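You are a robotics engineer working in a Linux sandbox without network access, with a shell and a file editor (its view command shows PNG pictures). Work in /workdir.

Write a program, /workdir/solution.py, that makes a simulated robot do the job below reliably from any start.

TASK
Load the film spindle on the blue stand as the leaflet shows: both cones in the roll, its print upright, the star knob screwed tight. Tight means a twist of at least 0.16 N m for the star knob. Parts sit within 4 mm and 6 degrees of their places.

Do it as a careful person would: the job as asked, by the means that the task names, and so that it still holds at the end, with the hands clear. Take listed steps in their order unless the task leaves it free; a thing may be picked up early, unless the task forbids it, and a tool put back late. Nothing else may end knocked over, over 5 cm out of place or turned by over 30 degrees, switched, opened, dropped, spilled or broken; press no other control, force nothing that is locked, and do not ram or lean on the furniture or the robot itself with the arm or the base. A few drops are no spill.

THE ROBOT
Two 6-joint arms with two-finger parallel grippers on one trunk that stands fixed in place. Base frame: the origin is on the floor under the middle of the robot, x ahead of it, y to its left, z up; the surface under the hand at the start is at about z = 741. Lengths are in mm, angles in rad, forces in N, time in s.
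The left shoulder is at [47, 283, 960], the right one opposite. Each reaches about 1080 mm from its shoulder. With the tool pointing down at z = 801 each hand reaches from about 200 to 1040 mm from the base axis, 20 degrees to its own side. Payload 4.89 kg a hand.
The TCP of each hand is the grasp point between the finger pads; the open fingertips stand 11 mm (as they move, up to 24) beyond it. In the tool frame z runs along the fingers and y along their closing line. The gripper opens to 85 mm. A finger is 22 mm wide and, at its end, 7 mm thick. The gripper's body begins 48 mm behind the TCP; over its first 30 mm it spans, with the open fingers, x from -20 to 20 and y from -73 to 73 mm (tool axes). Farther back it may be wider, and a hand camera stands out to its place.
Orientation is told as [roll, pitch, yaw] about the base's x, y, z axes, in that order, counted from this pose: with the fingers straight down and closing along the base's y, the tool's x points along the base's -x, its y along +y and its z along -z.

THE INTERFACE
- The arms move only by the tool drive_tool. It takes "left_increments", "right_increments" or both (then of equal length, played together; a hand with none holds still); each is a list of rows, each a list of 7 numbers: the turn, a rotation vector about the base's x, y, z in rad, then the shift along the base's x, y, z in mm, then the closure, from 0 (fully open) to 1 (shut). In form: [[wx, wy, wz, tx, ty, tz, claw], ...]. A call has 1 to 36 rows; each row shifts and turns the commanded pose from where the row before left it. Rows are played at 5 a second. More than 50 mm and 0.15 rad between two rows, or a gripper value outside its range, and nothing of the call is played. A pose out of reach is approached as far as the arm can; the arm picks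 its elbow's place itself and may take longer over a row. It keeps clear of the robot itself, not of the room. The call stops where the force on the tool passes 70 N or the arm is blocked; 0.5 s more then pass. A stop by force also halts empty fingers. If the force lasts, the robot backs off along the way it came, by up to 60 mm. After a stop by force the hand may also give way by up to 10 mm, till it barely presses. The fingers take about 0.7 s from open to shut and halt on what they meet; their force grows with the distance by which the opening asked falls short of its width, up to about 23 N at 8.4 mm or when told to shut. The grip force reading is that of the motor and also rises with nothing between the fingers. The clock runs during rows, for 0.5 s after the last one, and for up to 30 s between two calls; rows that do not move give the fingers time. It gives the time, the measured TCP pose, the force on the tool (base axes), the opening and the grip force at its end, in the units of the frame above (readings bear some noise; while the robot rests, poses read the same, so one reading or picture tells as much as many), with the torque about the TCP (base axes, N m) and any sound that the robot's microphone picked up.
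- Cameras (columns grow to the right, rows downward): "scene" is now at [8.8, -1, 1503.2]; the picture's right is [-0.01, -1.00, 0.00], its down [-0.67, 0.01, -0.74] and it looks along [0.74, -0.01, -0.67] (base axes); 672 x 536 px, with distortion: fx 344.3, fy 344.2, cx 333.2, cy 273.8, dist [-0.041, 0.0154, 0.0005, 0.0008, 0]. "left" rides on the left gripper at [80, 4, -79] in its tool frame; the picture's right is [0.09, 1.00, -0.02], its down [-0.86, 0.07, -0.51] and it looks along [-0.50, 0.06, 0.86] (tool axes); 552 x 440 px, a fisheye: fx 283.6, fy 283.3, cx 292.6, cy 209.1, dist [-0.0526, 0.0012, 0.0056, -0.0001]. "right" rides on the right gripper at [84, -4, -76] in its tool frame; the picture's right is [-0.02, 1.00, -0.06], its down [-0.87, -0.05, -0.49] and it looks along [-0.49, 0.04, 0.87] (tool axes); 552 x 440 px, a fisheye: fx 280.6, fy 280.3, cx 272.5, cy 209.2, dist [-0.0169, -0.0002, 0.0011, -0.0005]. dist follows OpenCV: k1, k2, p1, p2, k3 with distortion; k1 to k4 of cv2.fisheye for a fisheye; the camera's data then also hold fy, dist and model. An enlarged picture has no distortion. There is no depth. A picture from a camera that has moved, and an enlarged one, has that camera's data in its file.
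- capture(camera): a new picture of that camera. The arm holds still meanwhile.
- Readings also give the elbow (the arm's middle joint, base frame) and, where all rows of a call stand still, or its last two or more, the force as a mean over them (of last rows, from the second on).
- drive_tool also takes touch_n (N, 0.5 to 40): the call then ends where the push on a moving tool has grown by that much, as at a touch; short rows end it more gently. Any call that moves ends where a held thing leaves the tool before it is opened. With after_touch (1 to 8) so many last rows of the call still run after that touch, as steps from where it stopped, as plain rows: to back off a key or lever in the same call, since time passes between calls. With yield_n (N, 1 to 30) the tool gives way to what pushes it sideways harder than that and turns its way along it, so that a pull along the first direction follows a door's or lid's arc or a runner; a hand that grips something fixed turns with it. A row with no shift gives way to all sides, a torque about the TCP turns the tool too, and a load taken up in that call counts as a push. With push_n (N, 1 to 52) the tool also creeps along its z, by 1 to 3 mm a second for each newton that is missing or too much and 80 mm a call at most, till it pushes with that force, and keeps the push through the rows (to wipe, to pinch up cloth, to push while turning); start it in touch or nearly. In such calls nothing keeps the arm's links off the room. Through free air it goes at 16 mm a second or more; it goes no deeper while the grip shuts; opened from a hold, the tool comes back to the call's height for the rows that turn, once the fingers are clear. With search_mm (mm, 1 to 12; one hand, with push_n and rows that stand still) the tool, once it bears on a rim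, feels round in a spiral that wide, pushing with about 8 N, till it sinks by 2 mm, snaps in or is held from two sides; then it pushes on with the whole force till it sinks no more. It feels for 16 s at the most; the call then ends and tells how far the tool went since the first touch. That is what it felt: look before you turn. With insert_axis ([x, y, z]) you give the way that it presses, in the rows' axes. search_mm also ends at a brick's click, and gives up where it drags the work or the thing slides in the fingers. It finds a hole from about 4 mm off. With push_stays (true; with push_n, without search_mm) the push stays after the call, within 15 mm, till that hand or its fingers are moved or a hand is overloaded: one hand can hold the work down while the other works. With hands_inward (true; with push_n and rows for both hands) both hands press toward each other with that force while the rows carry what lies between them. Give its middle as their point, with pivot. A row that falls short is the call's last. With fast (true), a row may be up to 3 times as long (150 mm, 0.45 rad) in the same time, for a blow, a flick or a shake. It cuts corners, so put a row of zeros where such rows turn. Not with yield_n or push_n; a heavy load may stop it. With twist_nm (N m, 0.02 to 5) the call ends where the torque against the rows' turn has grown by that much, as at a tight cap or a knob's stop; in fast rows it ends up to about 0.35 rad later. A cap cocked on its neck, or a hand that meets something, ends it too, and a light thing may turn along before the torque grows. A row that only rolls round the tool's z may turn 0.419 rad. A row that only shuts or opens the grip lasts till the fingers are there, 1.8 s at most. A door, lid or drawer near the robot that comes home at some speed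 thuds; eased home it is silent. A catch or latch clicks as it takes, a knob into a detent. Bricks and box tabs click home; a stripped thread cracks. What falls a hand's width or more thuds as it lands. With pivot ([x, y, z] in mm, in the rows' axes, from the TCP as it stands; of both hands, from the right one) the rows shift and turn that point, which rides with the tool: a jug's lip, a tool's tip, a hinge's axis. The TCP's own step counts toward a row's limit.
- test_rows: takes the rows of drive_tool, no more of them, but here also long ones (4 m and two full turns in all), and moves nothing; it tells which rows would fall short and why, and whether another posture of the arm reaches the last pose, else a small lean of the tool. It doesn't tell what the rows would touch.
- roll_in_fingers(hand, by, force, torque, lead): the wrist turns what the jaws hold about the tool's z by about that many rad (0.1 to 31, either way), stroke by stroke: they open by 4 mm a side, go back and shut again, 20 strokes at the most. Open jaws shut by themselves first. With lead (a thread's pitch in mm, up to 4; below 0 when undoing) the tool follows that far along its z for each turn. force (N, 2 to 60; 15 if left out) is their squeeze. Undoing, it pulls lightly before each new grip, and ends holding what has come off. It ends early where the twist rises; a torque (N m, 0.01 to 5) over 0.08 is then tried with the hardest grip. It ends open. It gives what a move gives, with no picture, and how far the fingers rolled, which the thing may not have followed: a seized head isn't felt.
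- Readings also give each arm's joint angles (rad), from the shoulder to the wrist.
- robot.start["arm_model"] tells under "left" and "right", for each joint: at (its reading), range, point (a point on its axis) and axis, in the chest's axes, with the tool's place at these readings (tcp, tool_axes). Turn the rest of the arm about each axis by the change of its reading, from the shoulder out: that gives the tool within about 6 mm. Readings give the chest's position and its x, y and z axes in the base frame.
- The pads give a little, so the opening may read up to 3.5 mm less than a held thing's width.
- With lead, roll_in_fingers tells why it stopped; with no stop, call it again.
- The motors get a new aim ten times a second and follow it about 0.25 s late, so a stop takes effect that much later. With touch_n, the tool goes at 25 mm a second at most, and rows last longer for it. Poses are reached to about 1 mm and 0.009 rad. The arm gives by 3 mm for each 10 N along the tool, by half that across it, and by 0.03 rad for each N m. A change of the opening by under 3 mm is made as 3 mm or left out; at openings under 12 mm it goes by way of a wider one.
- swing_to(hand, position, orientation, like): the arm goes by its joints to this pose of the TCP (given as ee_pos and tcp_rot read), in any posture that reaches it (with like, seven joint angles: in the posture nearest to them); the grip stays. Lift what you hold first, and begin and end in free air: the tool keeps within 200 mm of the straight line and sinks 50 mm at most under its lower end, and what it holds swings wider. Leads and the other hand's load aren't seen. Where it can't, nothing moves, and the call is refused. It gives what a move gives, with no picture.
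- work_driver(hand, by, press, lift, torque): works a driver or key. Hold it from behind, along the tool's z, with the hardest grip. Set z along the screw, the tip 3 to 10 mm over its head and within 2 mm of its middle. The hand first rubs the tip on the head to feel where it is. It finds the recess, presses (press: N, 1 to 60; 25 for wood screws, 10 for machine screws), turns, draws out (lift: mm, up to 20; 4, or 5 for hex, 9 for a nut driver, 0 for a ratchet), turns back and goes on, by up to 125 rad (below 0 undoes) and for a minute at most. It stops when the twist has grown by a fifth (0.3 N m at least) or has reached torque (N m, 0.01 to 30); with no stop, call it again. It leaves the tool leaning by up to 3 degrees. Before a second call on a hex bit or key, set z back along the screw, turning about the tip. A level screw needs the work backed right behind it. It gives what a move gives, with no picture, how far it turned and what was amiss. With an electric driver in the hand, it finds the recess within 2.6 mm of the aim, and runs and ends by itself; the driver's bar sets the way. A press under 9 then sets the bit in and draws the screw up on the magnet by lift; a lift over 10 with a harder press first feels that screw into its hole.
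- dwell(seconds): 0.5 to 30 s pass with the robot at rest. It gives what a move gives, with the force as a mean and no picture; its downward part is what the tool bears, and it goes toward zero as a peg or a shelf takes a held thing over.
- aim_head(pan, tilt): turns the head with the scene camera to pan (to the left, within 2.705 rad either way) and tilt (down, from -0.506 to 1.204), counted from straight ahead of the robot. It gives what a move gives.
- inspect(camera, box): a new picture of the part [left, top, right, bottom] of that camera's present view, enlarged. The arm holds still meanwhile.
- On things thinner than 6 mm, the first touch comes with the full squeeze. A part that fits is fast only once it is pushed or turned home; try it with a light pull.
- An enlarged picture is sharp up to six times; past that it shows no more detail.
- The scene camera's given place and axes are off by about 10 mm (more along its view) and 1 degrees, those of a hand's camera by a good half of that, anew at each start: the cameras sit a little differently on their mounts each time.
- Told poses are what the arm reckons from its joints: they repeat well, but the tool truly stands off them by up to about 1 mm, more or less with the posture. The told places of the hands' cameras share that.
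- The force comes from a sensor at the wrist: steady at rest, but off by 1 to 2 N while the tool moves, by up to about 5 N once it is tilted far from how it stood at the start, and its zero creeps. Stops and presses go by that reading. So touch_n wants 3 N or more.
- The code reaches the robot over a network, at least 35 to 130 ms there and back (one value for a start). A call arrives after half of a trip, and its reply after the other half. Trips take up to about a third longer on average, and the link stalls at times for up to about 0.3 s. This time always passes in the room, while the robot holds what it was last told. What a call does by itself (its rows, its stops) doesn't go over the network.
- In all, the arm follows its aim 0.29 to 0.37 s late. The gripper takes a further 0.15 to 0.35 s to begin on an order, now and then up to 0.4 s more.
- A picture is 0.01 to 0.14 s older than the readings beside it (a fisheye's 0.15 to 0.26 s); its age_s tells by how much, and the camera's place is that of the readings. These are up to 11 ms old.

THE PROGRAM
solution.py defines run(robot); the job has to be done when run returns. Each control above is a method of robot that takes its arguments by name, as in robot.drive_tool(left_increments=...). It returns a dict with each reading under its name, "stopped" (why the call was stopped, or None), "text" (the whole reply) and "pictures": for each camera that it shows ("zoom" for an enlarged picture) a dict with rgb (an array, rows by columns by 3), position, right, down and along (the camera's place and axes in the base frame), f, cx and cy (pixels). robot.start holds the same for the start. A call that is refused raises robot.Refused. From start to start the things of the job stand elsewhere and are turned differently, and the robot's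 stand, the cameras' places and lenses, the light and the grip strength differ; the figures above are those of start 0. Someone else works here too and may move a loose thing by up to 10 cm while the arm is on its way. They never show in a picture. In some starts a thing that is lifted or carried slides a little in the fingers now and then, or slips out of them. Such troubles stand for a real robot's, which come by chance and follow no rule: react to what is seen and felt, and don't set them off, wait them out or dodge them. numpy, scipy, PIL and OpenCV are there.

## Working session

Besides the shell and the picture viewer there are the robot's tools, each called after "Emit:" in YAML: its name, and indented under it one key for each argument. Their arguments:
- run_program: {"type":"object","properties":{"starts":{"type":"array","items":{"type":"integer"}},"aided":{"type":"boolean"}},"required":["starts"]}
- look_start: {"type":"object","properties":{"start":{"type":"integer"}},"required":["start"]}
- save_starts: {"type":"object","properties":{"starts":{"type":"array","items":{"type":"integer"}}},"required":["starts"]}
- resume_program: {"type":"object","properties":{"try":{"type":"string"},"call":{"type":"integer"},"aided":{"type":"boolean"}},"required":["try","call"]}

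Start 0 reads:
time: 0.0
left_ee_pos: [564.6, 238.9, 1059.8]
left_tcp_rot: [0.0, 0.0, 0.0]
left_ft_force: [0.0, 0.0, 0.0]
left_ft_torque: [0.0, 0.0, 0.0]
left_grip_width: 85.3
left_gripper_force: 0.0
left_joint angles: [0.093, 0.084, 0.0, 1.696, 1.78, 1.571, 0.093]
left_elbow: [95.0, 409.9, 1384.2]
right_ee_pos: [646.4, -406.1, 1095.9]
right_tcp_rot: [0.0, 0.002, 0.0]
right_ft_force: [0.0, 0.0, 0.0]
right_ft_torque: [0.0, 0.0, 0.0]
right_grip_width: 85.3
right_gripper_force: 0.1
right_joint angles: [-0.206, 0.192, 0.0, 1.478, 1.669, 1.571, -0.206]
right_elbow: [141.1, -430.1, 1376.8]
chest position: [0.2, -0.1, 959.9]
chest axes: [[1.0, 0.0, 0.0], [0.0, 1.0, 0.0], [0.0, 0.0, 1.0]]
head pan, tilt: [-0.01, 0.733]
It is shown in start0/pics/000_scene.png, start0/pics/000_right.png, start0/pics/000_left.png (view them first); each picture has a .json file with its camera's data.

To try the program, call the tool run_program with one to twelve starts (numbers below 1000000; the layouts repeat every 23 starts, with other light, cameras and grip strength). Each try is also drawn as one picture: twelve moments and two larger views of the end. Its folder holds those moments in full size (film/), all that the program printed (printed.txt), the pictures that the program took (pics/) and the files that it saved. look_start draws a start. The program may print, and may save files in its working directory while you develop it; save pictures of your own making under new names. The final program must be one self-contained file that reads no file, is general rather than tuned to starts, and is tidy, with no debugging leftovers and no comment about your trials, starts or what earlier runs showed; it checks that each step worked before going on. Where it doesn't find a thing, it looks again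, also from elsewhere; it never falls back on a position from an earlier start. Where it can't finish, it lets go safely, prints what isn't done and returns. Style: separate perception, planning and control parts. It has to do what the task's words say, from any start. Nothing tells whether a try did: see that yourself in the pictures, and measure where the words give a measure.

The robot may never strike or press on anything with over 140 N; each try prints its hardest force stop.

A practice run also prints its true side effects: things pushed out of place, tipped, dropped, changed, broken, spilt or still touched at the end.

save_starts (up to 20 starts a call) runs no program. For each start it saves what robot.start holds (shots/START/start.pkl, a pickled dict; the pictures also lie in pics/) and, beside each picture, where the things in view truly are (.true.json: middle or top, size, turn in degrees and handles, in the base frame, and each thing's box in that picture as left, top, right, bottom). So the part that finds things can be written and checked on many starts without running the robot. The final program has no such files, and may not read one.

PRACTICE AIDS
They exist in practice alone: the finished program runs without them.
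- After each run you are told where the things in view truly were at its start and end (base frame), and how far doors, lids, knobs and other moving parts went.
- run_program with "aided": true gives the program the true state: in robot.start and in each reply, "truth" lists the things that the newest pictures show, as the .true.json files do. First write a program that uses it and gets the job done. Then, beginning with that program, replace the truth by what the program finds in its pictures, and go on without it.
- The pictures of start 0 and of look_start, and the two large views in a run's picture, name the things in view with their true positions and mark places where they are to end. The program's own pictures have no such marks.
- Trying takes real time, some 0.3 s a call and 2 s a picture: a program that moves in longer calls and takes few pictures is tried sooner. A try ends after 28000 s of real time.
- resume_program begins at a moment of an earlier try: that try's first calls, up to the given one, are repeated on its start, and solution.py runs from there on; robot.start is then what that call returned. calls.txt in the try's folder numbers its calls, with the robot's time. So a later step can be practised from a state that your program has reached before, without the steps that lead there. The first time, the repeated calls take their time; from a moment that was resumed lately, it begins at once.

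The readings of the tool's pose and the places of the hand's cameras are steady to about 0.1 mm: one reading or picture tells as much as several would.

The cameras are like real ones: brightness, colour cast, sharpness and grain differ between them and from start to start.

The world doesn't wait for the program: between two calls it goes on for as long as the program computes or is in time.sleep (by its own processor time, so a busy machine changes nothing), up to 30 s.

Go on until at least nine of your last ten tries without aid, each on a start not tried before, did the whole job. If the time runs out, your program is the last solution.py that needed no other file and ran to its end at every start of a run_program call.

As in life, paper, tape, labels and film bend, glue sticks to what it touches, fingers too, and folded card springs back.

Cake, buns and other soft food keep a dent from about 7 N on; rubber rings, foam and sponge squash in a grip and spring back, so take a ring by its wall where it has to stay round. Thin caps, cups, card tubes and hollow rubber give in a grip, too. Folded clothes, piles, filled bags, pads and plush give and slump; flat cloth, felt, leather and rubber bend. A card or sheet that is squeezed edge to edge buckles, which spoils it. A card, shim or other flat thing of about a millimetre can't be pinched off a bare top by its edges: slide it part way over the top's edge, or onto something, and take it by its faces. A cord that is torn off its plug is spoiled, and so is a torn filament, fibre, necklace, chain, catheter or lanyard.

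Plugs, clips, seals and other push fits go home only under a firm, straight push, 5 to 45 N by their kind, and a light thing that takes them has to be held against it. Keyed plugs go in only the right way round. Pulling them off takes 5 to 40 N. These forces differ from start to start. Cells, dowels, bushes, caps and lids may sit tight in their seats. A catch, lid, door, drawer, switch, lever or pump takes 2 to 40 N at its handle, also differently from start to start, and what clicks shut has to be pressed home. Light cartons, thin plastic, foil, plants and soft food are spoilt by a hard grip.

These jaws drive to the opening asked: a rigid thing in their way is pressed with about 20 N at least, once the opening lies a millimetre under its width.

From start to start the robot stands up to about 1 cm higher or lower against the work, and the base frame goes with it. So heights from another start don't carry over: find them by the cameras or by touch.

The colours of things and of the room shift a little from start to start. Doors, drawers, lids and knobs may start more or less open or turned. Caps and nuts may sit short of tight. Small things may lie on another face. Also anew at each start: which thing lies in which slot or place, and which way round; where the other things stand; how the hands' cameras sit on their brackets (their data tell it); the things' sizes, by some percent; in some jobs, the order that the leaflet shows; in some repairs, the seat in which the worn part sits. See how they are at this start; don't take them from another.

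```bash
cd /workdir; ls -laR . | head -50; cat start0/pics/*.json; nproc; free -g; python3 -c "import cv2, scipy, numpy; print(cv2.__version__, scipy.__version__, numpy.__version__)"
```

```text
.:
total 16
drwxr-xr-x  4 agent agent 4096 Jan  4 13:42 .
drwxr-xr-x 22 root  root  4096 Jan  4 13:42 ..
drwxr-xr-x  2 agent agent 4096 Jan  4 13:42 pics
drwxr-xr-x  3 agent agent 4096 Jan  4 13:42 start0

./pics:
total 8
drwxr-xr-x 2 agent agent 4096 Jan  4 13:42 .
drwxr-xr-x 4 agent agent 4096 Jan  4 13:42 ..

./start0:
total 12
drwxr-xr-x 3 agent agent 4096 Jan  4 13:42 .
drwxr-xr-x 4 agent agent 4096 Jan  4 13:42 ..
drwxr-xr-x 2 agent agent 4096 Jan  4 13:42 pics

./start0/pics:
total 1168
drwxr-xr-x 2 agent agent   4096 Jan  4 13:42 .
drwxr-xr-x 3 agent agent   4096 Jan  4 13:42 ..
-rw-r--r-- 1 agent agent    273 Jan  1  1970 000_left.json
-rw-r--r-- 1 agent agent 293670 Jan  1  1970 000_left.png
-rw-r--r-- 1 agent agent    274 Jan  1  1970 000_right.json
-rw-r--r-- 1 agent agent 300945 Jan  1  1970 000_right.png
-rw-r--r-- 1 agent agent    271 Jan  1  1970 000_scene.json
-rw-r--r-- 1 agent agent 573620 Jan  1  1970 000_scene.png
{"position": [485.6, 242.5, 1139.9], "right": [-0.0873, 0.9959, 0.0233], "down": [0.8592, 0.0634, 0.5077], "along": [0.5041, 0.0643, -0.8613], "f": 283.6, "cx": 292.6, "cy": 209.1, "fy": 283.3, "dist": [-0.0526, 0.0012, 0.0056, -0.0001], "model": "fisheye", "age_s": 0.186}{"position": [564.0, -411.0, 1172.7], "right": [0.0235, 0.9979, 0.0599], "down": [0.8736, -0.0496, 0.4841], "along": [0.4861, 0.0409, -0.873], "f": 280.6, "cx": 272.5, "cy": 209.2, "fy": 280.3, "dist": [-0.0169, -0.0002, 0.0011, -0.0005], "model": "fisheye", "age_s": 0.191}{"position": [8.8, -1.0, 1503.2], "right": [-0.0106, -0.9999, 0.0], "down": [-0.6696, 0.0071, -0.7427], "along":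 [0.7426, -0.0079, -0.6697], "f": 344.3, "cx": 333.2, "cy": 273.8, "fy": 344.2, "dist": [-0.041, 0.0154, 0.0005, 0.0008, 0], "model": "radial", "age_s": 0.097}2
               total        used        free      shared  buff/cache   available
Mem:               3           0           3           0           0           3
Swap:              0           0           0
4.12.0 1.16.1 2.3.5
```

View /workdir/start0/pics/000_scene.png

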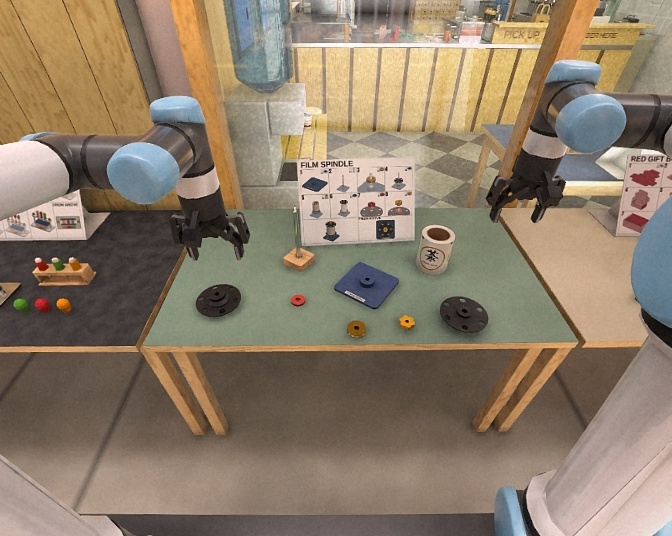

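View /workdir/start0/pics/000_right.png

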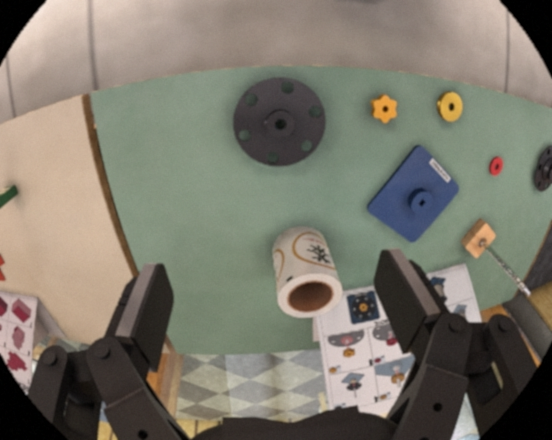

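View /workdir/start0/pics/000_left.png

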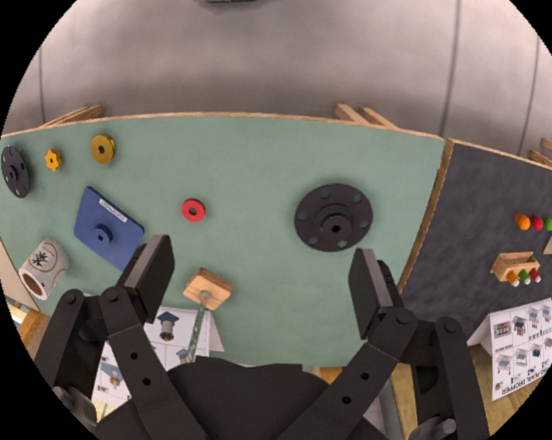

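Emit:
look_start:
  start: 0

```text
time: 0.0
left_ee_pos: [564.6, 238.9, 1059.8]
left_tcp_rot: [0.0, 0.0, 0.0]
left_ft_force: [0.0, 0.0, 0.0]
left_ft_torque: [0.0, 0.0, 0.0]
left_grip_width: 85.3
left_gripper_force: 0.0
left_joint angles: [0.093, 0.084, 0.0, 1.696, 1.78, 1.571, 0.093]
left_elbow: [95.0, 409.9, 1384.2]
right_ee_pos: [646.4, -406.1, 1095.9]
right_tcp_rot: [0.0, 0.002, 0.0]
right_ft_force: [0.0, 0.0, 0.0]
right_ft_torque: [0.0, 0.0, 0.0]
right_grip_width: 85.3
right_gripper_force: 0.1
right_joint angles: [-0.206, 0.192, 0.0, 1.478, 1.669, 1.571, -0.206]
right_elbow: [141.1, -430.1, 1376.8]
chest position: [0.2, -0.1, 959.9]
chest axes: [[1.0, 0.0, 0.0], [0.0, 1.0, 0.0], [0.0, 0.0, 1.0]]
head pan, tilt: [-0.01, 0.733]
pictures: runs/001_start0/pics/000_scene.png, runs/001_start0/pics/000_right.png, runs/001_start0/pics/000_left.png
```

Emit:
save_starts:
  starts: [0,1,2,3,4,5,6,7,8,9,10,11,12,13,14,15,16,17,18,19]

```text
shots/0: start.pkl, 
shots/1: start.pkl, 
shots/2: start.pkl, 
shots/3: start.pkl, 
shots/4: start.pkl, 
shots/5: start.pkl, 
shots/6: start.pkl, pics/000_scene.true.json, pics/000_right.true.json, pics/000_left.true.json
shots/7: start.pkl, pics/000_scene.true.json, pics/000_right.true.json, pics/000_left.true.json
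shots/8: start.pkl, 
shots/9: start.pkl, pics/000_scene.true.json, pics/000_right.true.json, pics/000_left.true.json
shots/10: start.pkl, pics/000_scene.true.json, pics/000_right.true.json, pics/000_left.true.json
shots/11: start.pkl, pics/000_scene.true.json, pics/000_right.true.json, pics/000_left.true.json
shots/12: start.pkl, pics/000_scene.true.json, pics/000_right.true.json, pics/000_left.true.json
shots/13: start.pkl, pics/000_scene.true.json, pics/000_right.true.json, pics/000_left.true.json
shots/14: start.pkl, 
shots/15: start.pkl, pics/000_scene.true.json, pics/000_right.true.json, pics/000_left.true.json
shots/16: start.pkl, 
shots/17: start.pkl, pics/000_scene.true.json, pics/000_right.true.json, pics/000_left.true.json
shots/18: start.pkl, 
shots/19: start.pkl, 
```

```bash
cd /workdir; ls -R shots/0 shots/6 runs; cat shots/6/pics/000_scene.true.json; echo; cat shots/6/pics/000_left.true.json; python3 -c "
import pickle
d=pickle.load(open('shots/6/start.pkl','rb'))
for k,v in d.items():
    if k=='pictures':
        for c,p in v.items(): print(c,{a:(b if a!='rgb' else b.shape) for a,b in p.items()})
    else: print(repr(k),repr(v))
"
```

```text
runs:
001_start0

runs/001_start0:
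pics

runs/001_start0/pics:
000_left.json
000_left.png
000_right.json
000_right.png
000_scene.json
000_scene.png

shots/0:
pics
start.pkl

shots/0/pics:
000_left.json
000_left.png
000_right.json
000_right.png
000_scene.json
000_scene.png

shots/6:
pics
start.pkl

shots/6/pics:
000_left.json
000_left.png
000_left.true.json
000_right.json
000_right.png
000_right.true.json
000_scene.json
000_scene.png
000_scene.true.json
{"time_s": 0.0, "things": [{"name": "spindle", "centre": [856.0, 94.0, 852.0], "size": [25.0, 25.0, 207.0], "yaw": -78.0, "tilt": 0, "foot_top_z": [749.0, 955.0], "box": [300, 188, 310, 243]}, {"name": "brass pulley", "centre": [654.0, 104.0, 747.0], "size": [51.0, 51.0, 11.0], "yaw": 145.0, "tilt": 0, "foot_top_z": [741.0, 752.0], "box": [289, 286, 309, 303]}, {"name": "side plate", "centre": [729.0, 358.0, 760.0], "size": [129.0, 129.0, 37.0], "yaw": -20.0, "tilt": 0, "foot_top_z": [741.0, 778.0], "box": [190, 257, 236, 290]}, {"name": "printed film roll", "centre": [904.0, -254.0, 803.0], "size": [100.0, 100.0, 124.0], "yaw": -143.0, "tilt": 0, "foot_top_z": [741.0, 865.0], "box": [399, 197, 437, 247]}, {"name": "side plate", "centre": [694.0, -397.0, 760.0], "size": [129.0, 129.0, 37.0], "yaw": -84.0, "tilt": 180, "foot_top_z": [741.0, 778.0], "box": [453, 262, 500, 296]}, {"name": "red brake disc", "centre": [701.0, -210.0, 745.0], "size": [42.0, 42.0, 8.0], "yaw": -157.0, "tilt": 0, "foot_top_z": [741.0, 749.0], "box": [402, 276, 417, 288]}, {"name": "star knob", "centre": [619.0, -198.0, 751.0], "size": [41.0, 41.0, 21.0], "yaw": 174.0, "tilt": 0, "foot_top_z": [741.0, 762.0], "box": [403, 294, 418, 309]}]}
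{"time_s": 0.0, "things": [{"name": "spindle", "centre": [856.0, 94.0, 852.0], "size": [25.0, 25.0, 207.0], "yaw": -78.0, "tilt": 0, "foot_top_z": [749.0, 955.0], "box": [186, 296, 227, 379]}, {"name": "brass pulley", "centre": [654.0, 104.0, 747.0], "size": [51.0, 51.0, 11.0], "yaw": 145.0, "tilt": 0, "foot_top_z": [741.0, 752.0], "box": [206, 200, 234, 229]}, {"name": "side plate", "centre": [729.0, 358.0, 760.0], "size": [129.0, 129.0, 37.0], "yaw": -20.0, "tilt": 0, "foot_top_z": [741.0, 778.0], "box": [317, 231, 383, 288]}, {"name": "printed film roll", "centre": [904.0, -254.0, 803.0], "size": [100.0, 100.0, 124.0], "yaw": -143.0, "tilt": 0, "foot_top_z": [741.0, 865.0], "box": [59, 268, 122, 336]}, {"name": "side plate", "centre": [694.0, -397.0, 760.0], "size": [129.0, 129.0, 37.0], "yaw": -84.0, "tilt": 180, "foot_top_z": [741.0, 778.0], "box": [27, 194, 57, 241]}, {"name": "red brake disc", "centre": [701.0, -210.0, 745.0], "size": [42.0, 42.0, 8.0], "yaw": -157.0, "tilt": 0, "foot_top_z": [741.0, 749.0], "box": [85, 214, 100, 232]}, {"name": "star knob", "centre": [619.0, -198.0, 751.0], "size": [41.0, 41.0, 21.0], "yaw": 174.0, "tilt": 0, "foot_top_z": [741.0, 762.0], "box": [77, 180, 95, 202]}]}'stopped' None
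'text' 'time: 0.0\nleft_ee_pos: [521.1, 207.2, 1098.6]\nleft_tcp_rot: [0.0, 0.0, 0.002]\nleft_ft_force: [0.0, 0.0, 0.0]\nleft_ft_torque: [0.0, 0.0, 0.0]\nleft_grip_width: 85.1\nleft_gripper_force: 0.1\nleft_joint angles: [0.164, 0.0, 0.0, 1.684, 1.684, 1.571, 0.166]\nleft_elbow: [59.1, 413.0, 1385.0]\nright_ee_pos: [682.5, -401.1, 1064.3]\nright_tcp_rot: [0.0, 0.0, 0.0]\nright_ft_force: [0.0, 0.0, 0.0]\nright_ft_torque: [0.0, 0.0, 0.0]\nright_grip_width: 85.1\nright_gripper_force: 0.1\nright_joint angles: [-0.187, 0.29, 0.0, 1.438, 1.726, 1.571, -0.185]\nright_elbow: [179.9, -435.9, 1367.1]\nchest position: [0.1, -0.1, 960.0]\nchest axes: [[1.0, -0.0003, 0.0], [0.0003, 1.0, 0.0], [0.0, 0.0, 1.0]]\nhead pan, tilt: [0.023, 0.778]'
'time' 0.0
'left_ee_pos' [521.1, 207.2, 1098.6]
'left_tcp_rot' [0.0, 0.0, 0.002]
'left_ft_force' [0.0, 0.0, 0.0]
'left_ft_torque' [0.0, 0.0, 0.0]
'left_grip_width' 85.1
'left_gripper_force' 0.1
'left_joint angles' [0.164, 0.0, 0.0, 1.684, 1.684, 1.571, 0.166]
'left_elbow' [59.1, 413.0, 1385.0]
'right_ee_pos' [682.5, -401.1, 1064.3]
'right_tcp_rot' [0.0, 0.0, 0.0]
'right_ft_force' [0.0, 0.0, 0.0]
'right_ft_torque' [0.0, 0.0, 0.0]
'right_grip_width' 85.1
'right_gripper_force' 0.1
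'right_joint angles' [-0.187, 0.29, 0.0, 1.438, 1.726, 1.571, -0.185]
'right_elbow' [179.9, -435.9, 1367.1]
'chest position' [0.1, -0.1, 960.0]
'chest axes' [[1.0, -0.0003, 0.0], [0.0003, 1.0, 0.0], [0.0, 0.0, 1.0]]
'head pan, tilt' [0.023, 0.778]
scene {'position': array([   6.4,    2. , 1499. ]), 'right': array([ 0.022 , -0.9998,  0.    ]), 'down': array([-0.7023, -0.0155, -0.7117]), 'along': array([ 0.7116,  0.0157, -0.7024]), 'f': 357.5, 'cx': 342.2, 'cy': 273.4, 'fy': 357.7, 'dist': array([-0.0491,  0.0228, -0.0009, -0.0018,  0.    ]), 'model': 'radial', 'age_s': 0.045, 'rgb': (536, 672, 3)}
right {'position': array([ 605.4, -403.3, 1138.2]), 'right': array([0.0416, 0.995 , 0.0907]), 'down': array([ 0.8642, -0.0814,  0.4964]), 'along': array([ 0.5014,  0.0577, -0.8633]), 'f': 270.4, 'cx': 273.4, 'cy': 225.7, 'fy': 270.2, 'dist': array([-0.0247, -0.01  ,  0.0018,  0.0007]), 'model': 'fisheye', 'age_s': 0.216, 'rgb': (440, 552, 3)}
left {'position': array([ 441.3,  209. , 1176.3]), 'right': array([-0.0528,  0.996 , -0.0721]), 'down': array([0.885 , 0.0801, 0.4587]), 'along': array([ 0.4626, -0.0396, -0.8857]), 'f': 263.2, 'cx': 266.7, 'cy': 223.7, 'fy': 263.0, 'dist': array([-0.0174, -0.0075,  0.0022,  0.    ]), 'model': 'fisheye', 'age_s': 0.181, 'rgb': (440, 552, 3)}
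'arm_model' {'left': {'at': [0.16476, 0.00017, 0.0, 1.68424, 1.68459, 1.5701, 0.16633], 'range': [[-2.96706, 2.96706], [-1.65806, 1.95477], [0.0, 0.0], [0.03491, 2.86234], [-1.15192, 4.76475], [-2.96706, 2.96706], [-3.05433, 3.05433]], 'point': [[60.0, 420.0, 0.0], [37.4, 283.9, 0.0], [37.4, 283.9, 0.0], [58.9, 413.1, 425.0], [443.1, 349.2, 380.6], [422.3, 223.9, 380.6], [520.9, 207.5, 280.6]], 'axis': [[0.0, 0.0, -1.0], [0.164, 0.9865, 0.0], [0.0, 0.0, 0.0], [0.164, 0.9865, 0.0], [-0.164, -0.9865, 0.0], [0.9865, -0.164, 0.0002], [-0.0001, 0.0007, 1.0]], 'slides': [False, False, False, False, False, False, False], 'tcp': [520.9, 207.4, 138.5], 'tool_axes': [[-1.0, -0.0015, -0.0001], [-0.0015, 1.0, -0.0007], [0.0001, -0.0007, -1.0]]}, 'right': {'at': [-0.18605, 0.28903, 0.0, 1.43745, 1.72596, 1.57097, -0.18588], 'range': [[-2.96706, 2.96706], [-1.65806, 1.95477], [0.0, 0.0], [0.03491, 2.86234], [-1.15192, 4.76475], [-2.96706, 2.96706], [-3.05433, 3.05433]], 'point': [[60.0, -420.0, 0.0], [85.5, -284.4, 0.0], [85.5, -284.4, 0.0], [180.4, -435.5, 407.4], [561.0, -507.1, 346.5], [584.4, -382.3, 346.5], [682.6, -400.8, 246.4]], 'axis': [[0.0, 0.0, 1.0], [0.1849, 0.9828, 0.0], [0.0, 0.0, 0.0], [0.1849, 0.9828, 0.0], [-0.1849, -0.9828, 0.0], [-0.9828, 0.1849, 0.0007], [-0.0007, 0.0, -1.0]], 'slides': [False, False, False, False, False, False, False], 'tcp': [682.5, -400.8, 104.4], 'tool_axes': [[-1.0, 0.0001, 0.0007], [0.0001, 1.0, 0.0], [-0.0007, 0.0, -1.0]]}}
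```

View /workdir/runs/001_start0/pics/000_scene.png

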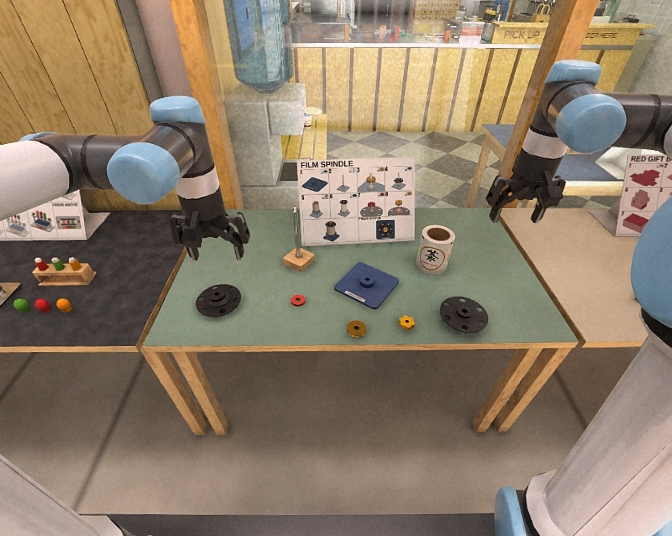

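```bash
cd /workdir; mkdir -p tools my; cat > tools/mont.py <<'E'
import sys,cv2,numpy as np
def mont(ims,cols,out,scale=1):
    h=max(i.shape[0] for i in ims); w=max(i.shape[1] for i in ims)
    rows=(len(ims)+cols-1)//cols
    M=np.zeros((rows*h,cols*w,3),np.uint8)
    for k,i in enumerate(ims):
        M[k//cols*h:k//cols*h+i.shape[0],k%cols*w:k%cols*w+i.shape[1]]=i
    if scale!=1: M=cv2.resize(M,None,fx=scale,fy=scale,interpolation=cv2.INTER_AREA if scale<1 else cv2.INTER_CUBIC)
    cv2.imwrite(out,M)
if __name__=='__main__':
    mont([cv2.imread(f) for f in sys.argv[4:]],int(sys.argv[2]),sys.argv[1],float(sys.argv[3]))
E
python3 - <<'E'
import sys; sys.path.insert(0,'tools')
from mont import *
import json,os
ims=[]
for s in range(20):
    im=cv2.imread(f'shots/{s}/pics/000_scene.png')[110:390,90:610].copy()
    cv2.putText(im,str(s),(5,25),0,0.9,(0,0,255),2)
    ims.append(im)
mont(ims[:12],3,'my/m1.png'); mont(ims[12:],3,'my/m2.png')
for s in range(20):
    f=f'shots/{s}/pics/000_scene.true.json'
    if os.path.exists(f):
        print(s)
        for t in json.load(open(f))['things']: print('  ',t)
E
```

```text
6
   {'name': 'spindle', 'centre': [856.0, 94.0, 852.0], 'size': [25.0, 25.0, 207.0], 'yaw': -78.0, 'tilt': 0, 'foot_top_z': [749.0, 955.0], 'box': [300, 188, 310, 243]}
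   {'name': 'brass pulley', 'centre': [654.0, 104.0, 747.0], 'size': [51.0, 51.0, 11.0], 'yaw': 145.0, 'tilt': 0, 'foot_top_z': [741.0, 752.0], 'box': [289, 286, 309, 303]}
   {'name': 'side plate', 'centre': [729.0, 358.0, 760.0], 'size': [129.0, 129.0, 37.0], 'yaw': -20.0, 'tilt': 0, 'foot_top_z': [741.0, 778.0], 'box': [190, 257, 236, 290]}
   {'name': 'printed film roll', 'centre': [904.0, -254.0, 803.0], 'size': [100.0, 100.0, 124.0], 'yaw': -143.0, 'tilt': 0, 'foot_top_z': [741.0, 865.0], 'box': [399, 197, 437, 247]}
   {'name': 'side plate', 'centre': [694.0, -397.0, 760.0], 'size': [129.0, 129.0, 37.0], 'yaw': -84.0, 'tilt': 180, 'foot_top_z': [741.0, 778.0], 'box': [453, 262, 500, 296]}
   {'name': 'red brake disc', 'centre': [701.0, -210.0, 745.0], 'size': [42.0, 42.0, 8.0], 'yaw': -157.0, 'tilt': 0, 'foot_top_z': [741.0, 749.0], 'box': [402, 276, 417, 288]}
   {'name': 'star knob', 'centre': [619.0, -198.0, 751.0], 'size': [41.0, 41.0, 21.0], 'yaw': 174.0, 'tilt': 0, 'foot_top_z': [741.0, 762.0], 'box': [403, 294, 418, 309]}
7
   {'name': 'spindle', 'centre': [937.0, 53.0, 850.0], 'size': [25.0, 25.0, 207.0], 'yaw': 81.0, 'tilt': 0, 'foot_top_z': [747.0, 954.0], 'box': [297, 182, 306, 234]}
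   {'name': 'brass pulley', 'centre': [767.0, -208.0, 745.0], 'size': [51.0, 51.0, 11.0], 'yaw': 171.0, 'tilt': 0, 'foot_top_z': [739.0, 751.0], 'box': [378, 261, 396, 276]}
   {'name': 'side plate', 'centre': [727.0, 181.0, 758.0], 'size': [129.0, 129.0, 37.0], 'yaw': 51.0, 'tilt': 0, 'foot_top_z': [739.0, 776.0], 'box': [236, 266, 280, 300]}
   {'name': 'printed film roll', 'centre': [911.0, -263.0, 801.0], 'size': [100.0, 100.0, 123.0], 'yaw': -28.0, 'tilt': 0, 'foot_top_z': [739.0, 863.0], 'box': [382, 199, 417, 248]}
   {'name': 'side plate', 'centre': [720.0, -406.0, 758.0], 'size': [129.0, 129.0, 37.0], 'yaw': -82.0, 'tilt': 180, 'foot_top_z': [739.0, 776.0], 'box': [434, 256, 477, 287]}
   {'name': 'red brake disc', 'centre': [894.0, 194.0, 743.0], 'size': [42.0, 42.0, 8.0], 'yaw': -102.0, 'tilt': 0, 'foot_top_z': [739.0, 747.0], 'box': [253, 242, 266, 252]}
   {'name': 'star knob', 'centre': [633.0, -221.0, 750.0], 'size': [41.0, 41.0, 21.0], 'yaw': -111.0, 'tilt': 0, 'foot_top_z': [739.0, 760.0], 'box': [392, 292, 407, 307]}
9
   {'name': 'spindle', 'centre': [750.0, 172.0, 850.0], 'size': [25.0, 25.0, 206.0], 'yaw': -177.0, 'tilt': 0, 'foot_top_z': [746.0, 953.0], 'box': [252, 208, 269, 263]}
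   {'name': 'brass pulley', 'centre': [764.0, -208.0, 745.0], 'size': [51.0, 51.0, 11.0], 'yaw': -125.0, 'tilt': 0, 'foot_top_z': [739.0, 750.0], 'box': [380, 250, 396, 264]}
   {'name': 'side plate', 'centre': [804.0, 334.0, 757.0], 'size': [129.0, 129.0, 37.0], 'yaw': 50.0, 'tilt': 0, 'foot_top_z': [739.0, 776.0], 'box': [195, 239, 236, 268]}
   {'name': 'printed film roll', 'centre': [934.0, -254.0, 801.0], 'size': [100.0, 100.0, 123.0], 'yaw': 117.0, 'tilt': 0, 'foot_top_z': [739.0, 862.0], 'box': [379, 185, 413, 233]}
   {'name': 'side plate', 'centre': [729.0, -328.0, 757.0], 'size': [129.0, 129.0, 37.0], 'yaw': -96.0, 'tilt': 180, 'foot_top_z': [739.0, 776.0], 'box': [408, 244, 451, 275]}
   {'name': 'red brake disc', 'centre': [848.0, 107.0, 743.0], 'size': [42.0, 42.0, 8.0], 'yaw': 55.0, 'tilt': 0, 'foot_top_z': [739.0, 746.0], 'box': [282, 238, 295, 248]}
   {'name': 'star knob', 'centre': [693.0, -201.0, 749.0], 'size': [41.0, 41.0, 21.0], 'yaw': 12.0, 'tilt': 0, 'foot_top_z': [739.0, 760.0], 'box': [383, 265, 398, 278]}
   {'name': 'loading stand', 'centre': [823.0, -57.0, 752.0], 'size': [152.0, 152.0, 27.0], 'yaw': -49.0, 'tilt': 0, 'foot_top_z': [739.0, 765.0], 'box': [307, 224, 370, 269]}
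   {'name': 'spindle holder', 'centre': [750.0, 172.0, 751.0], 'size': [76.0, 76.0, 25.0], 'yaw': -90.0, 'tilt': 0, 'foot_top_z': [739.0, 764.0], 'box': [250, 251, 279, 275]}
10
   {'name': 'spindle', 'centre': [914.0, 293.0, 841.0], 'size': [24.0, 24.0, 203.0], 'yaw': 64.0, 'tilt': 0, 'foot_top_z': [739.0, 942.0], 'box': [297, 185, 307, 237]}
   {'name': 'brass pulley', 'centre': [726.0, 308.0, 737.0], 'size': [50.0, 50.0, 11.0], 'yaw': 140.0, 'tilt': 0, 'foot_top_z': [732.0, 743.0], 'box': [274, 271, 291, 286]}
   {'name': 'side plate', 'centre': [739.0, 487.0, 750.0], 'size': [127.0, 127.0, 36.0], 'yaw': -132.0, 'tilt': 0, 'foot_top_z': [732.0, 768.0], 'box': [207, 252, 249, 281]}
   {'name': 'printed film roll', 'centre': [921.0, 2.0, 792.0], 'size': [98.0, 98.0, 121.0], 'yaw': 134.0, 'tilt': 0, 'foot_top_z': [732.0, 853.0], 'box': [377, 210, 412, 260]}
   {'name': 'side plate', 'centre': [882.0, -195.0, 750.0], 'size': [127.0, 127.0, 36.0], 'yaw': -80.0, 'tilt': 180, 'foot_top_z': [732.0, 768.0], 'box': [435, 246, 477, 275]}
   {'name': 'red brake disc', 'centre': [604.0, 135.0, 735.0], 'size': [41.0, 41.0, 7.0], 'yaw': -72.0, 'tilt': 0, 'foot_top_z': [732.0, 739.0], 'box': [324, 313, 340, 327]}
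   {'name': 'star knob', 'centre': [719.0, -38.0, 742.0], 'size': [41.0, 41.0, 21.0], 'yaw': 147.0, 'tilt': 0, 'foot_top_z': [732.0, 752.0], 'box': [393, 287, 409, 301]}
11
   {'name': 'spindle', 'centre': [751.0, 301.0, 860.0], 'size': [26.0, 26.0, 213.0], 'yaw': 70.0, 'tilt': 0, 'foot_top_z': [754.0, 967.0], 'box': [242, 192, 259, 251]}
   {'name': 'brass pulley', 'centre': [653.0, 302.0, 752.0], 'size': [53.0, 53.0, 12.0], 'yaw': -50.0, 'tilt': 0, 'foot_top_z': [746.0, 757.0], 'box': [236, 270, 256, 286]}
   {'name': 'side plate', 'centre': [695.0, 490.0, 765.0], 'size': [133.0, 133.0, 38.0], 'yaw': -41.0, 'tilt': 0, 'foot_top_z': [746.0, 784.0], 'box': [163, 244, 210, 278]}
   {'name': 'printed film roll', 'centre': [964.0, -132.0, 809.0], 'size': [103.0, 103.0, 128.0], 'yaw': 85.0, 'tilt': 0, 'foot_top_z': [746.0, 873.0], 'box': [385, 179, 421, 231]}
   {'name': 'side plate', 'centre': [755.0, -263.0, 765.0], 'size': [133.0, 133.0, 38.0], 'yaw': -126.0, 'tilt': 180, 'foot_top_z': [746.0, 784.0], 'box': [427, 247, 474, 283]}
   {'name': 'red brake disc', 'centre': [630.0, -125.0, 750.0], 'size': [43.0, 43.0, 8.0], 'yaw': -125.0, 'tilt': 0, 'foot_top_z': [746.0, 754.0], 'box': [392, 292, 409, 307]}
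   {'name': 'star knob', 'centre': [722.0, -57.0, 756.0], 'size': [43.0, 43.0, 22.0], 'yaw': 140.0, 'tilt': 0, 'foot_top_z': [746.0, 767.0], 'box': [368, 262, 385, 276]}
   {'name': 'spindle holder', 'centre': [751.0, 301.0, 758.0], 'size': [78.0, 78.0, 26.0], 'yaw': -107.0, 'tilt': 0, 'foot_top_z': [746.0, 771.0], 'box': [237, 238, 272, 266]}
   {'name': 'loading stand', 'centre': [807.0, 113.0, 759.0], 'size': [157.0, 157.0, 27.0], 'yaw': -84.0, 'tilt': 0, 'foot_top_z': [746.0, 773.0], 'box': [293, 228, 347, 265]}
12
   {'name': 'spindle', 'centre': [879.0, 249.0, 860.0], 'size': [25.0, 25.0, 208.0], 'yaw': 26.0, 'tilt': 0, 'foot_top_z': [757.0, 964.0], 'box': [281, 231, 295, 292]}
   {'name': 'brass pulley', 'centre': [768.0, 216.0, 755.0], 'size': [52.0, 52.0, 11.0], 'yaw': 152.0, 'tilt': 0, 'foot_top_z': [749.0, 760.0], 'box': [286, 314, 306, 331]}
   {'name': 'side plate', 'centre': [705.0, 401.0, 768.0], 'size': [130.0, 130.0, 37.0], 'yaw': 116.0, 'tilt': 0, 'foot_top_z': [749.0, 786.0], 'box': [195, 316, 246, 356]}
   {'name': 'printed film roll', 'centre': [901.0, -135.0, 811.0], 'size': [100.0, 100.0, 124.0], 'yaw': -146.0, 'tilt': 0, 'foot_top_z': [749.0, 873.0], 'box': [407, 249, 448, 306]}
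   {'name': 'side plate', 'centre': [711.0, -140.0, 768.0], 'size': [130.0, 130.0, 37.0], 'yaw': -96.0, 'tilt': 180, 'foot_top_z': [749.0, 786.0], 'box': [408, 319, 461, 359]}
   {'name': 'red brake disc', 'centre': [989.0, -9.0, 753.0], 'size': [42.0, 42.0, 8.0], 'yaw': 55.0, 'tilt': 0, 'foot_top_z': [749.0, 757.0], 'box': [375, 268, 389, 278]}
   {'name': 'star knob', 'centre': [589.0, 25.0, 759.0], 'size': [41.0, 41.0, 21.0], 'yaw': -96.0, 'tilt': 0, 'foot_top_z': [749.0, 770.0], 'box': [357, 369, 376, 388]}
   {'name': 'spindle holder', 'centre': [878.0, 249.0, 761.0], 'size': [76.0, 76.0, 25.0], 'yaw': -65.0, 'tilt': 0, 'foot_top_z': [749.0, 774.0], 'box': [274, 278, 307, 307]}
   {'name': 'loading stand', 'centre': [834.0, 36.0, 762.0], 'size': [153.0, 153.0, 27.0], 'yaw': -49.0, 'tilt': 0, 'foot_top_z': [749.0, 776.0], 'box': [328, 283, 403, 336]}
13
   {'name': 'spindle', 'centre': [934.0, 165.0, 849.0], 'size': [25.0, 25.0, 205.0], 'yaw': -101.0, 'tilt': 0, 'foot_top_z': [746.0, 952.0], 'box': [305, 219, 313, 260]}
   {'name': 'brass pulley', 'centre': [761.0, 233.0, 745.0], 'size': [51.0, 51.0, 11.0], 'yaw': -120.0, 'tilt': 0, 'foot_top_z': [739.0, 750.0], 'box': [279, 285, 293, 297]}
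   {'name': 'side plate', 'centre': [675.0, 352.0, 757.0], 'size': [128.0, 128.0, 37.0], 'yaw': -165.0, 'tilt': 0, 'foot_top_z': [739.0, 776.0], 'box': [228, 293, 266, 322]}
   {'name': 'printed film roll', 'centre': [922.0, -125.0, 800.0], 'size': [99.0, 99.0, 123.0], 'yaw': 146.0, 'tilt': 0, 'foot_top_z': [739.0, 862.0], 'box': [368, 235, 396, 275]}
   {'name': 'side plate', 'centre': [694.0, -323.0, 757.0], 'size': [128.0, 128.0, 37.0], 'yaw': -96.0, 'tilt': 180, 'foot_top_z': [739.0, 776.0], 'box': [424, 293, 464, 322]}
   {'name': 'red brake disc', 'centre': [800.0, -124.0, 743.0], 'size': [42.0, 42.0, 8.0], 'yaw': 178.0, 'tilt': 0, 'foot_top_z': [739.0, 746.0], 'box': [377, 283, 388, 292]}
   {'name': 'star knob', 'centre': [695.0, -126.0, 749.0], 'size': [41.0, 41.0, 21.0], 'yaw': -96.0, 'tilt': 0, 'foot_top_z': [739.0, 760.0], 'box': [380, 301, 393, 312]}
   {'name': 'loading stand', 'centre': [707.0, 67.0, 752.0], 'size': [151.0, 151.0, 26.0], 'yaw': -120.0, 'tilt': 0, 'foot_top_z': [739.0, 765.0], 'box': [301, 284, 358, 328]}
15
   {'name': 'spindle', 'centre': [878.0, 215.0, 840.0], 'size': [24.0, 24.0, 201.0], 'yaw': -101.0, 'tilt': 0, 'foot_top_z': [740.0, 941.0], 'box': [274, 199, 287, 252]}
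   {'name': 'brass pulley', 'centre': [987.0, 12.0, 738.0], 'size': [50.0, 50.0, 11.0], 'yaw': -5.0, 'tilt': 0, 'foot_top_z': [733.0, 744.0], 'box': [341, 228, 356, 241]}
   {'name': 'side plate', 'centre': [840.0, 413.0, 751.0], 'size': [126.0, 126.0, 36.0], 'yaw': -118.0, 'tilt': 0, 'foot_top_z': [733.0, 769.0], 'box': [199, 246, 239, 274]}
   {'name': 'printed film roll', 'centre': [905.0, -227.0, 793.0], 'size': [97.0, 97.0, 120.0], 'yaw': 160.0, 'tilt': 0, 'foot_top_z': [733.0, 853.0], 'box': [407, 214, 445, 264]}
   {'name': 'side plate', 'centre': [717.0, -331.0, 751.0], 'size': [126.0, 126.0, 36.0], 'yaw': -61.0, 'tilt': 180, 'foot_top_z': [733.0, 769.0], 'box': [446, 275, 492, 310]}
   {'name': 'red brake disc', 'centre': [600.0, 165.0, 736.0], 'size': [41.0, 41.0, 7.0], 'yaw': -76.0, 'tilt': 0, 'foot_top_z': [733.0, 740.0], 'box': [279, 318, 295, 332]}
   {'name': 'star knob', 'centre': [597.0, -163.0, 743.0], 'size': [40.0, 40.0, 20.0], 'yaw': -26.0, 'tilt': 0, 'foot_top_z': [733.0, 753.0], 'box': [405, 319, 422, 334]}
   {'name': 'loading stand', 'centre': [739.0, -10.0, 746.0], 'size': [148.0, 148.0, 26.0], 'yaw': -67.0, 'tilt': 0, 'foot_top_z': [733.0, 759.0], 'box': [323, 266, 387, 313]}
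17
   {'name': 'spindle', 'centre': [923.0, 127.0, 846.0], 'size': [25.0, 25.0, 209.0], 'yaw': 82.0, 'tilt': 0, 'foot_top_z': [741.0, 950.0], 'box': [298, 182, 310, 236]}
   {'name': 'brass pulley', 'centre': [685.0, 115.0, 739.0], 'size': [52.0, 52.0, 12.0], 'yaw': -128.0, 'tilt': 0, 'foot_top_z': [733.0, 745.0], 'box': [298, 283, 317, 300]}
   {'name': 'side plate', 'centre': [645.0, 289.0, 752.0], 'size': [131.0, 131.0, 38.0], 'yaw': -119.0, 'tilt': 0, 'foot_top_z': [733.0, 771.0], 'box': [220, 286, 268, 323]}
   {'name': 'printed film roll', 'centre': [876.0, -329.0, 796.0], 'size': [101.0, 101.0, 125.0], 'yaw': -51.0, 'tilt': 0, 'foot_top_z': [733.0, 858.0], 'box': [429, 203, 468, 253]}
   {'name': 'side plate', 'centre': [687.0, -318.0, 752.0], 'size': [131.0, 131.0, 38.0], 'yaw': -120.0, 'tilt': 180, 'foot_top_z': [733.0, 771.0], 'box': [435, 264, 481, 297]}
   {'name': 'red brake disc', 'centre': [577.0, -8.0, 737.0], 'size': [42.0, 42.0, 8.0], 'yaw': -97.0, 'tilt': 0, 'foot_top_z': [733.0, 741.0], 'box': [344, 313, 360, 328]}
   {'name': 'star knob', 'centre': [909.0, -132.0, 744.0], 'size': [42.0, 42.0, 21.0], 'yaw': 103.0, 'tilt': 0, 'foot_top_z': [733.0, 754.0], 'box': [378, 230, 391, 241]}
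```

View /workdir/my/m1.png

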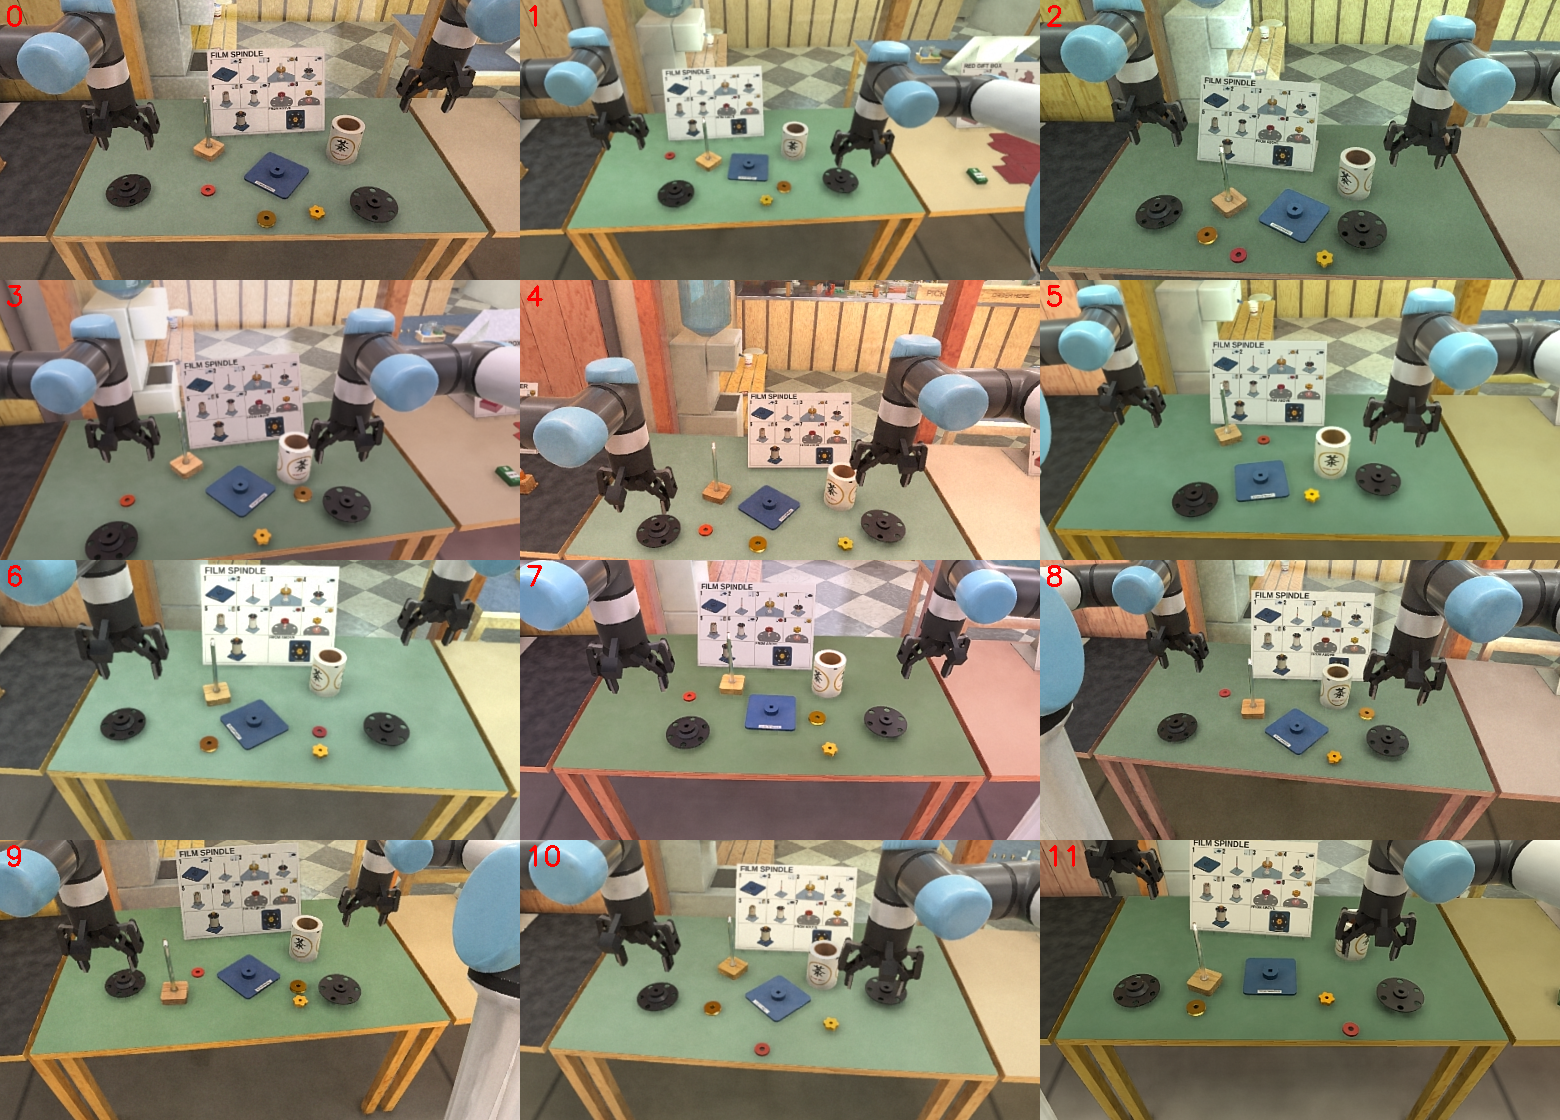

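View /workdir/my/m2.png

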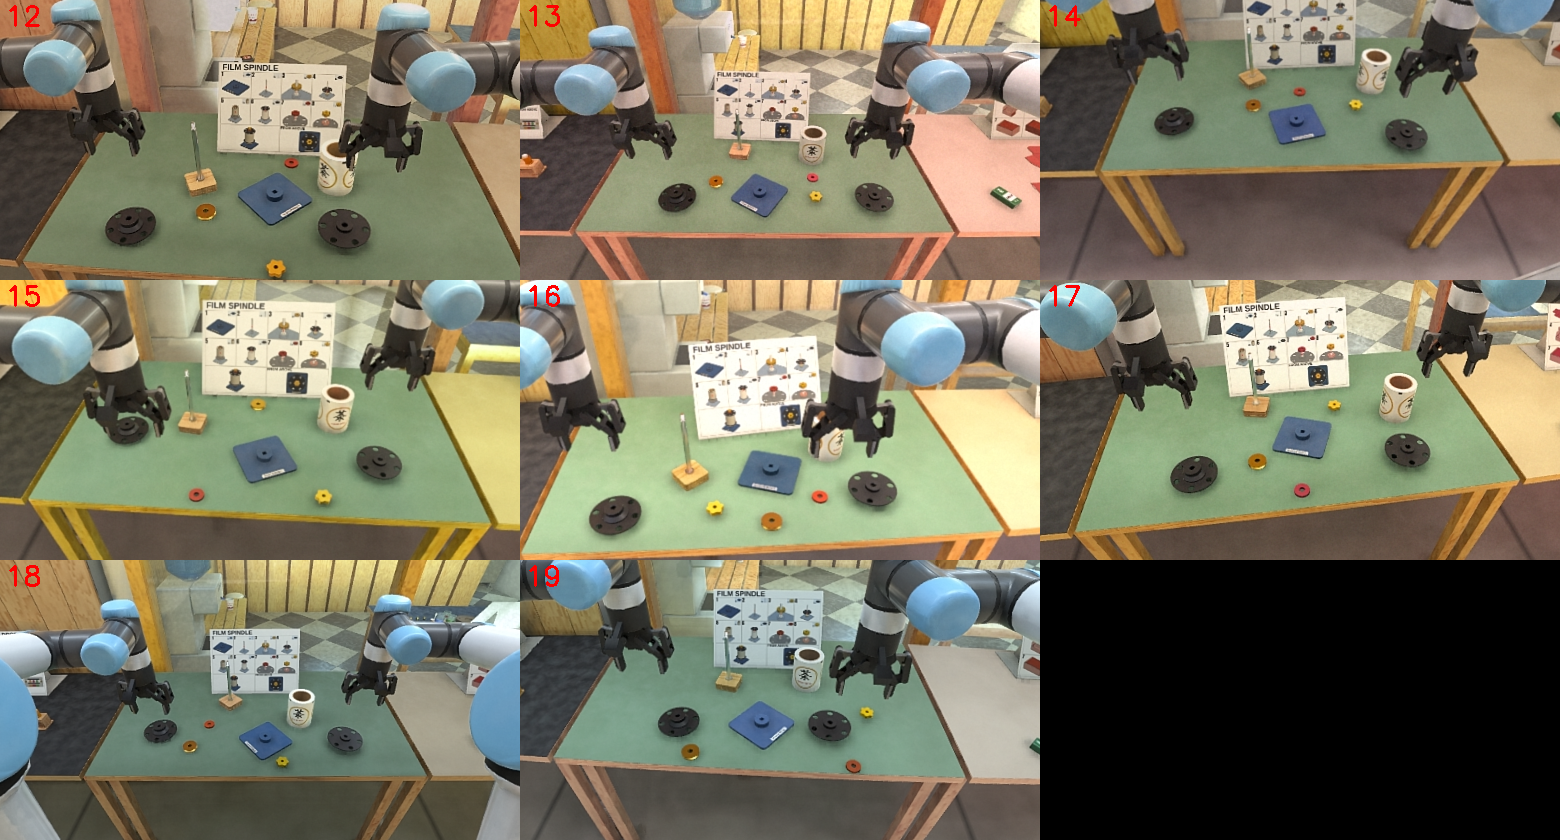

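```bash
cd /workdir; cat > solution.py <<'E'
import numpy as np
def run(robot):
    print(robot.start.get('truth'))
    for box in [(290,110,435,225),(292,125,362,180),(360,125,430,180),(292,165,362,220),(360,165,430,220),(285,180,325,262),(300,240,385,305),(185,250,242,296),(448,255,505,302),(392,190,445,252),(284,282,314,308),(395,270,425,293),(395,290,425,313)]:
        r=robot.inspect(camera='scene',box=list(box))
        print(r['text']); print({k:(v if k!='rgb' else v.shape) for k,v in r['pictures']['zoom'].items()})
E
```

```text
(no output)
```

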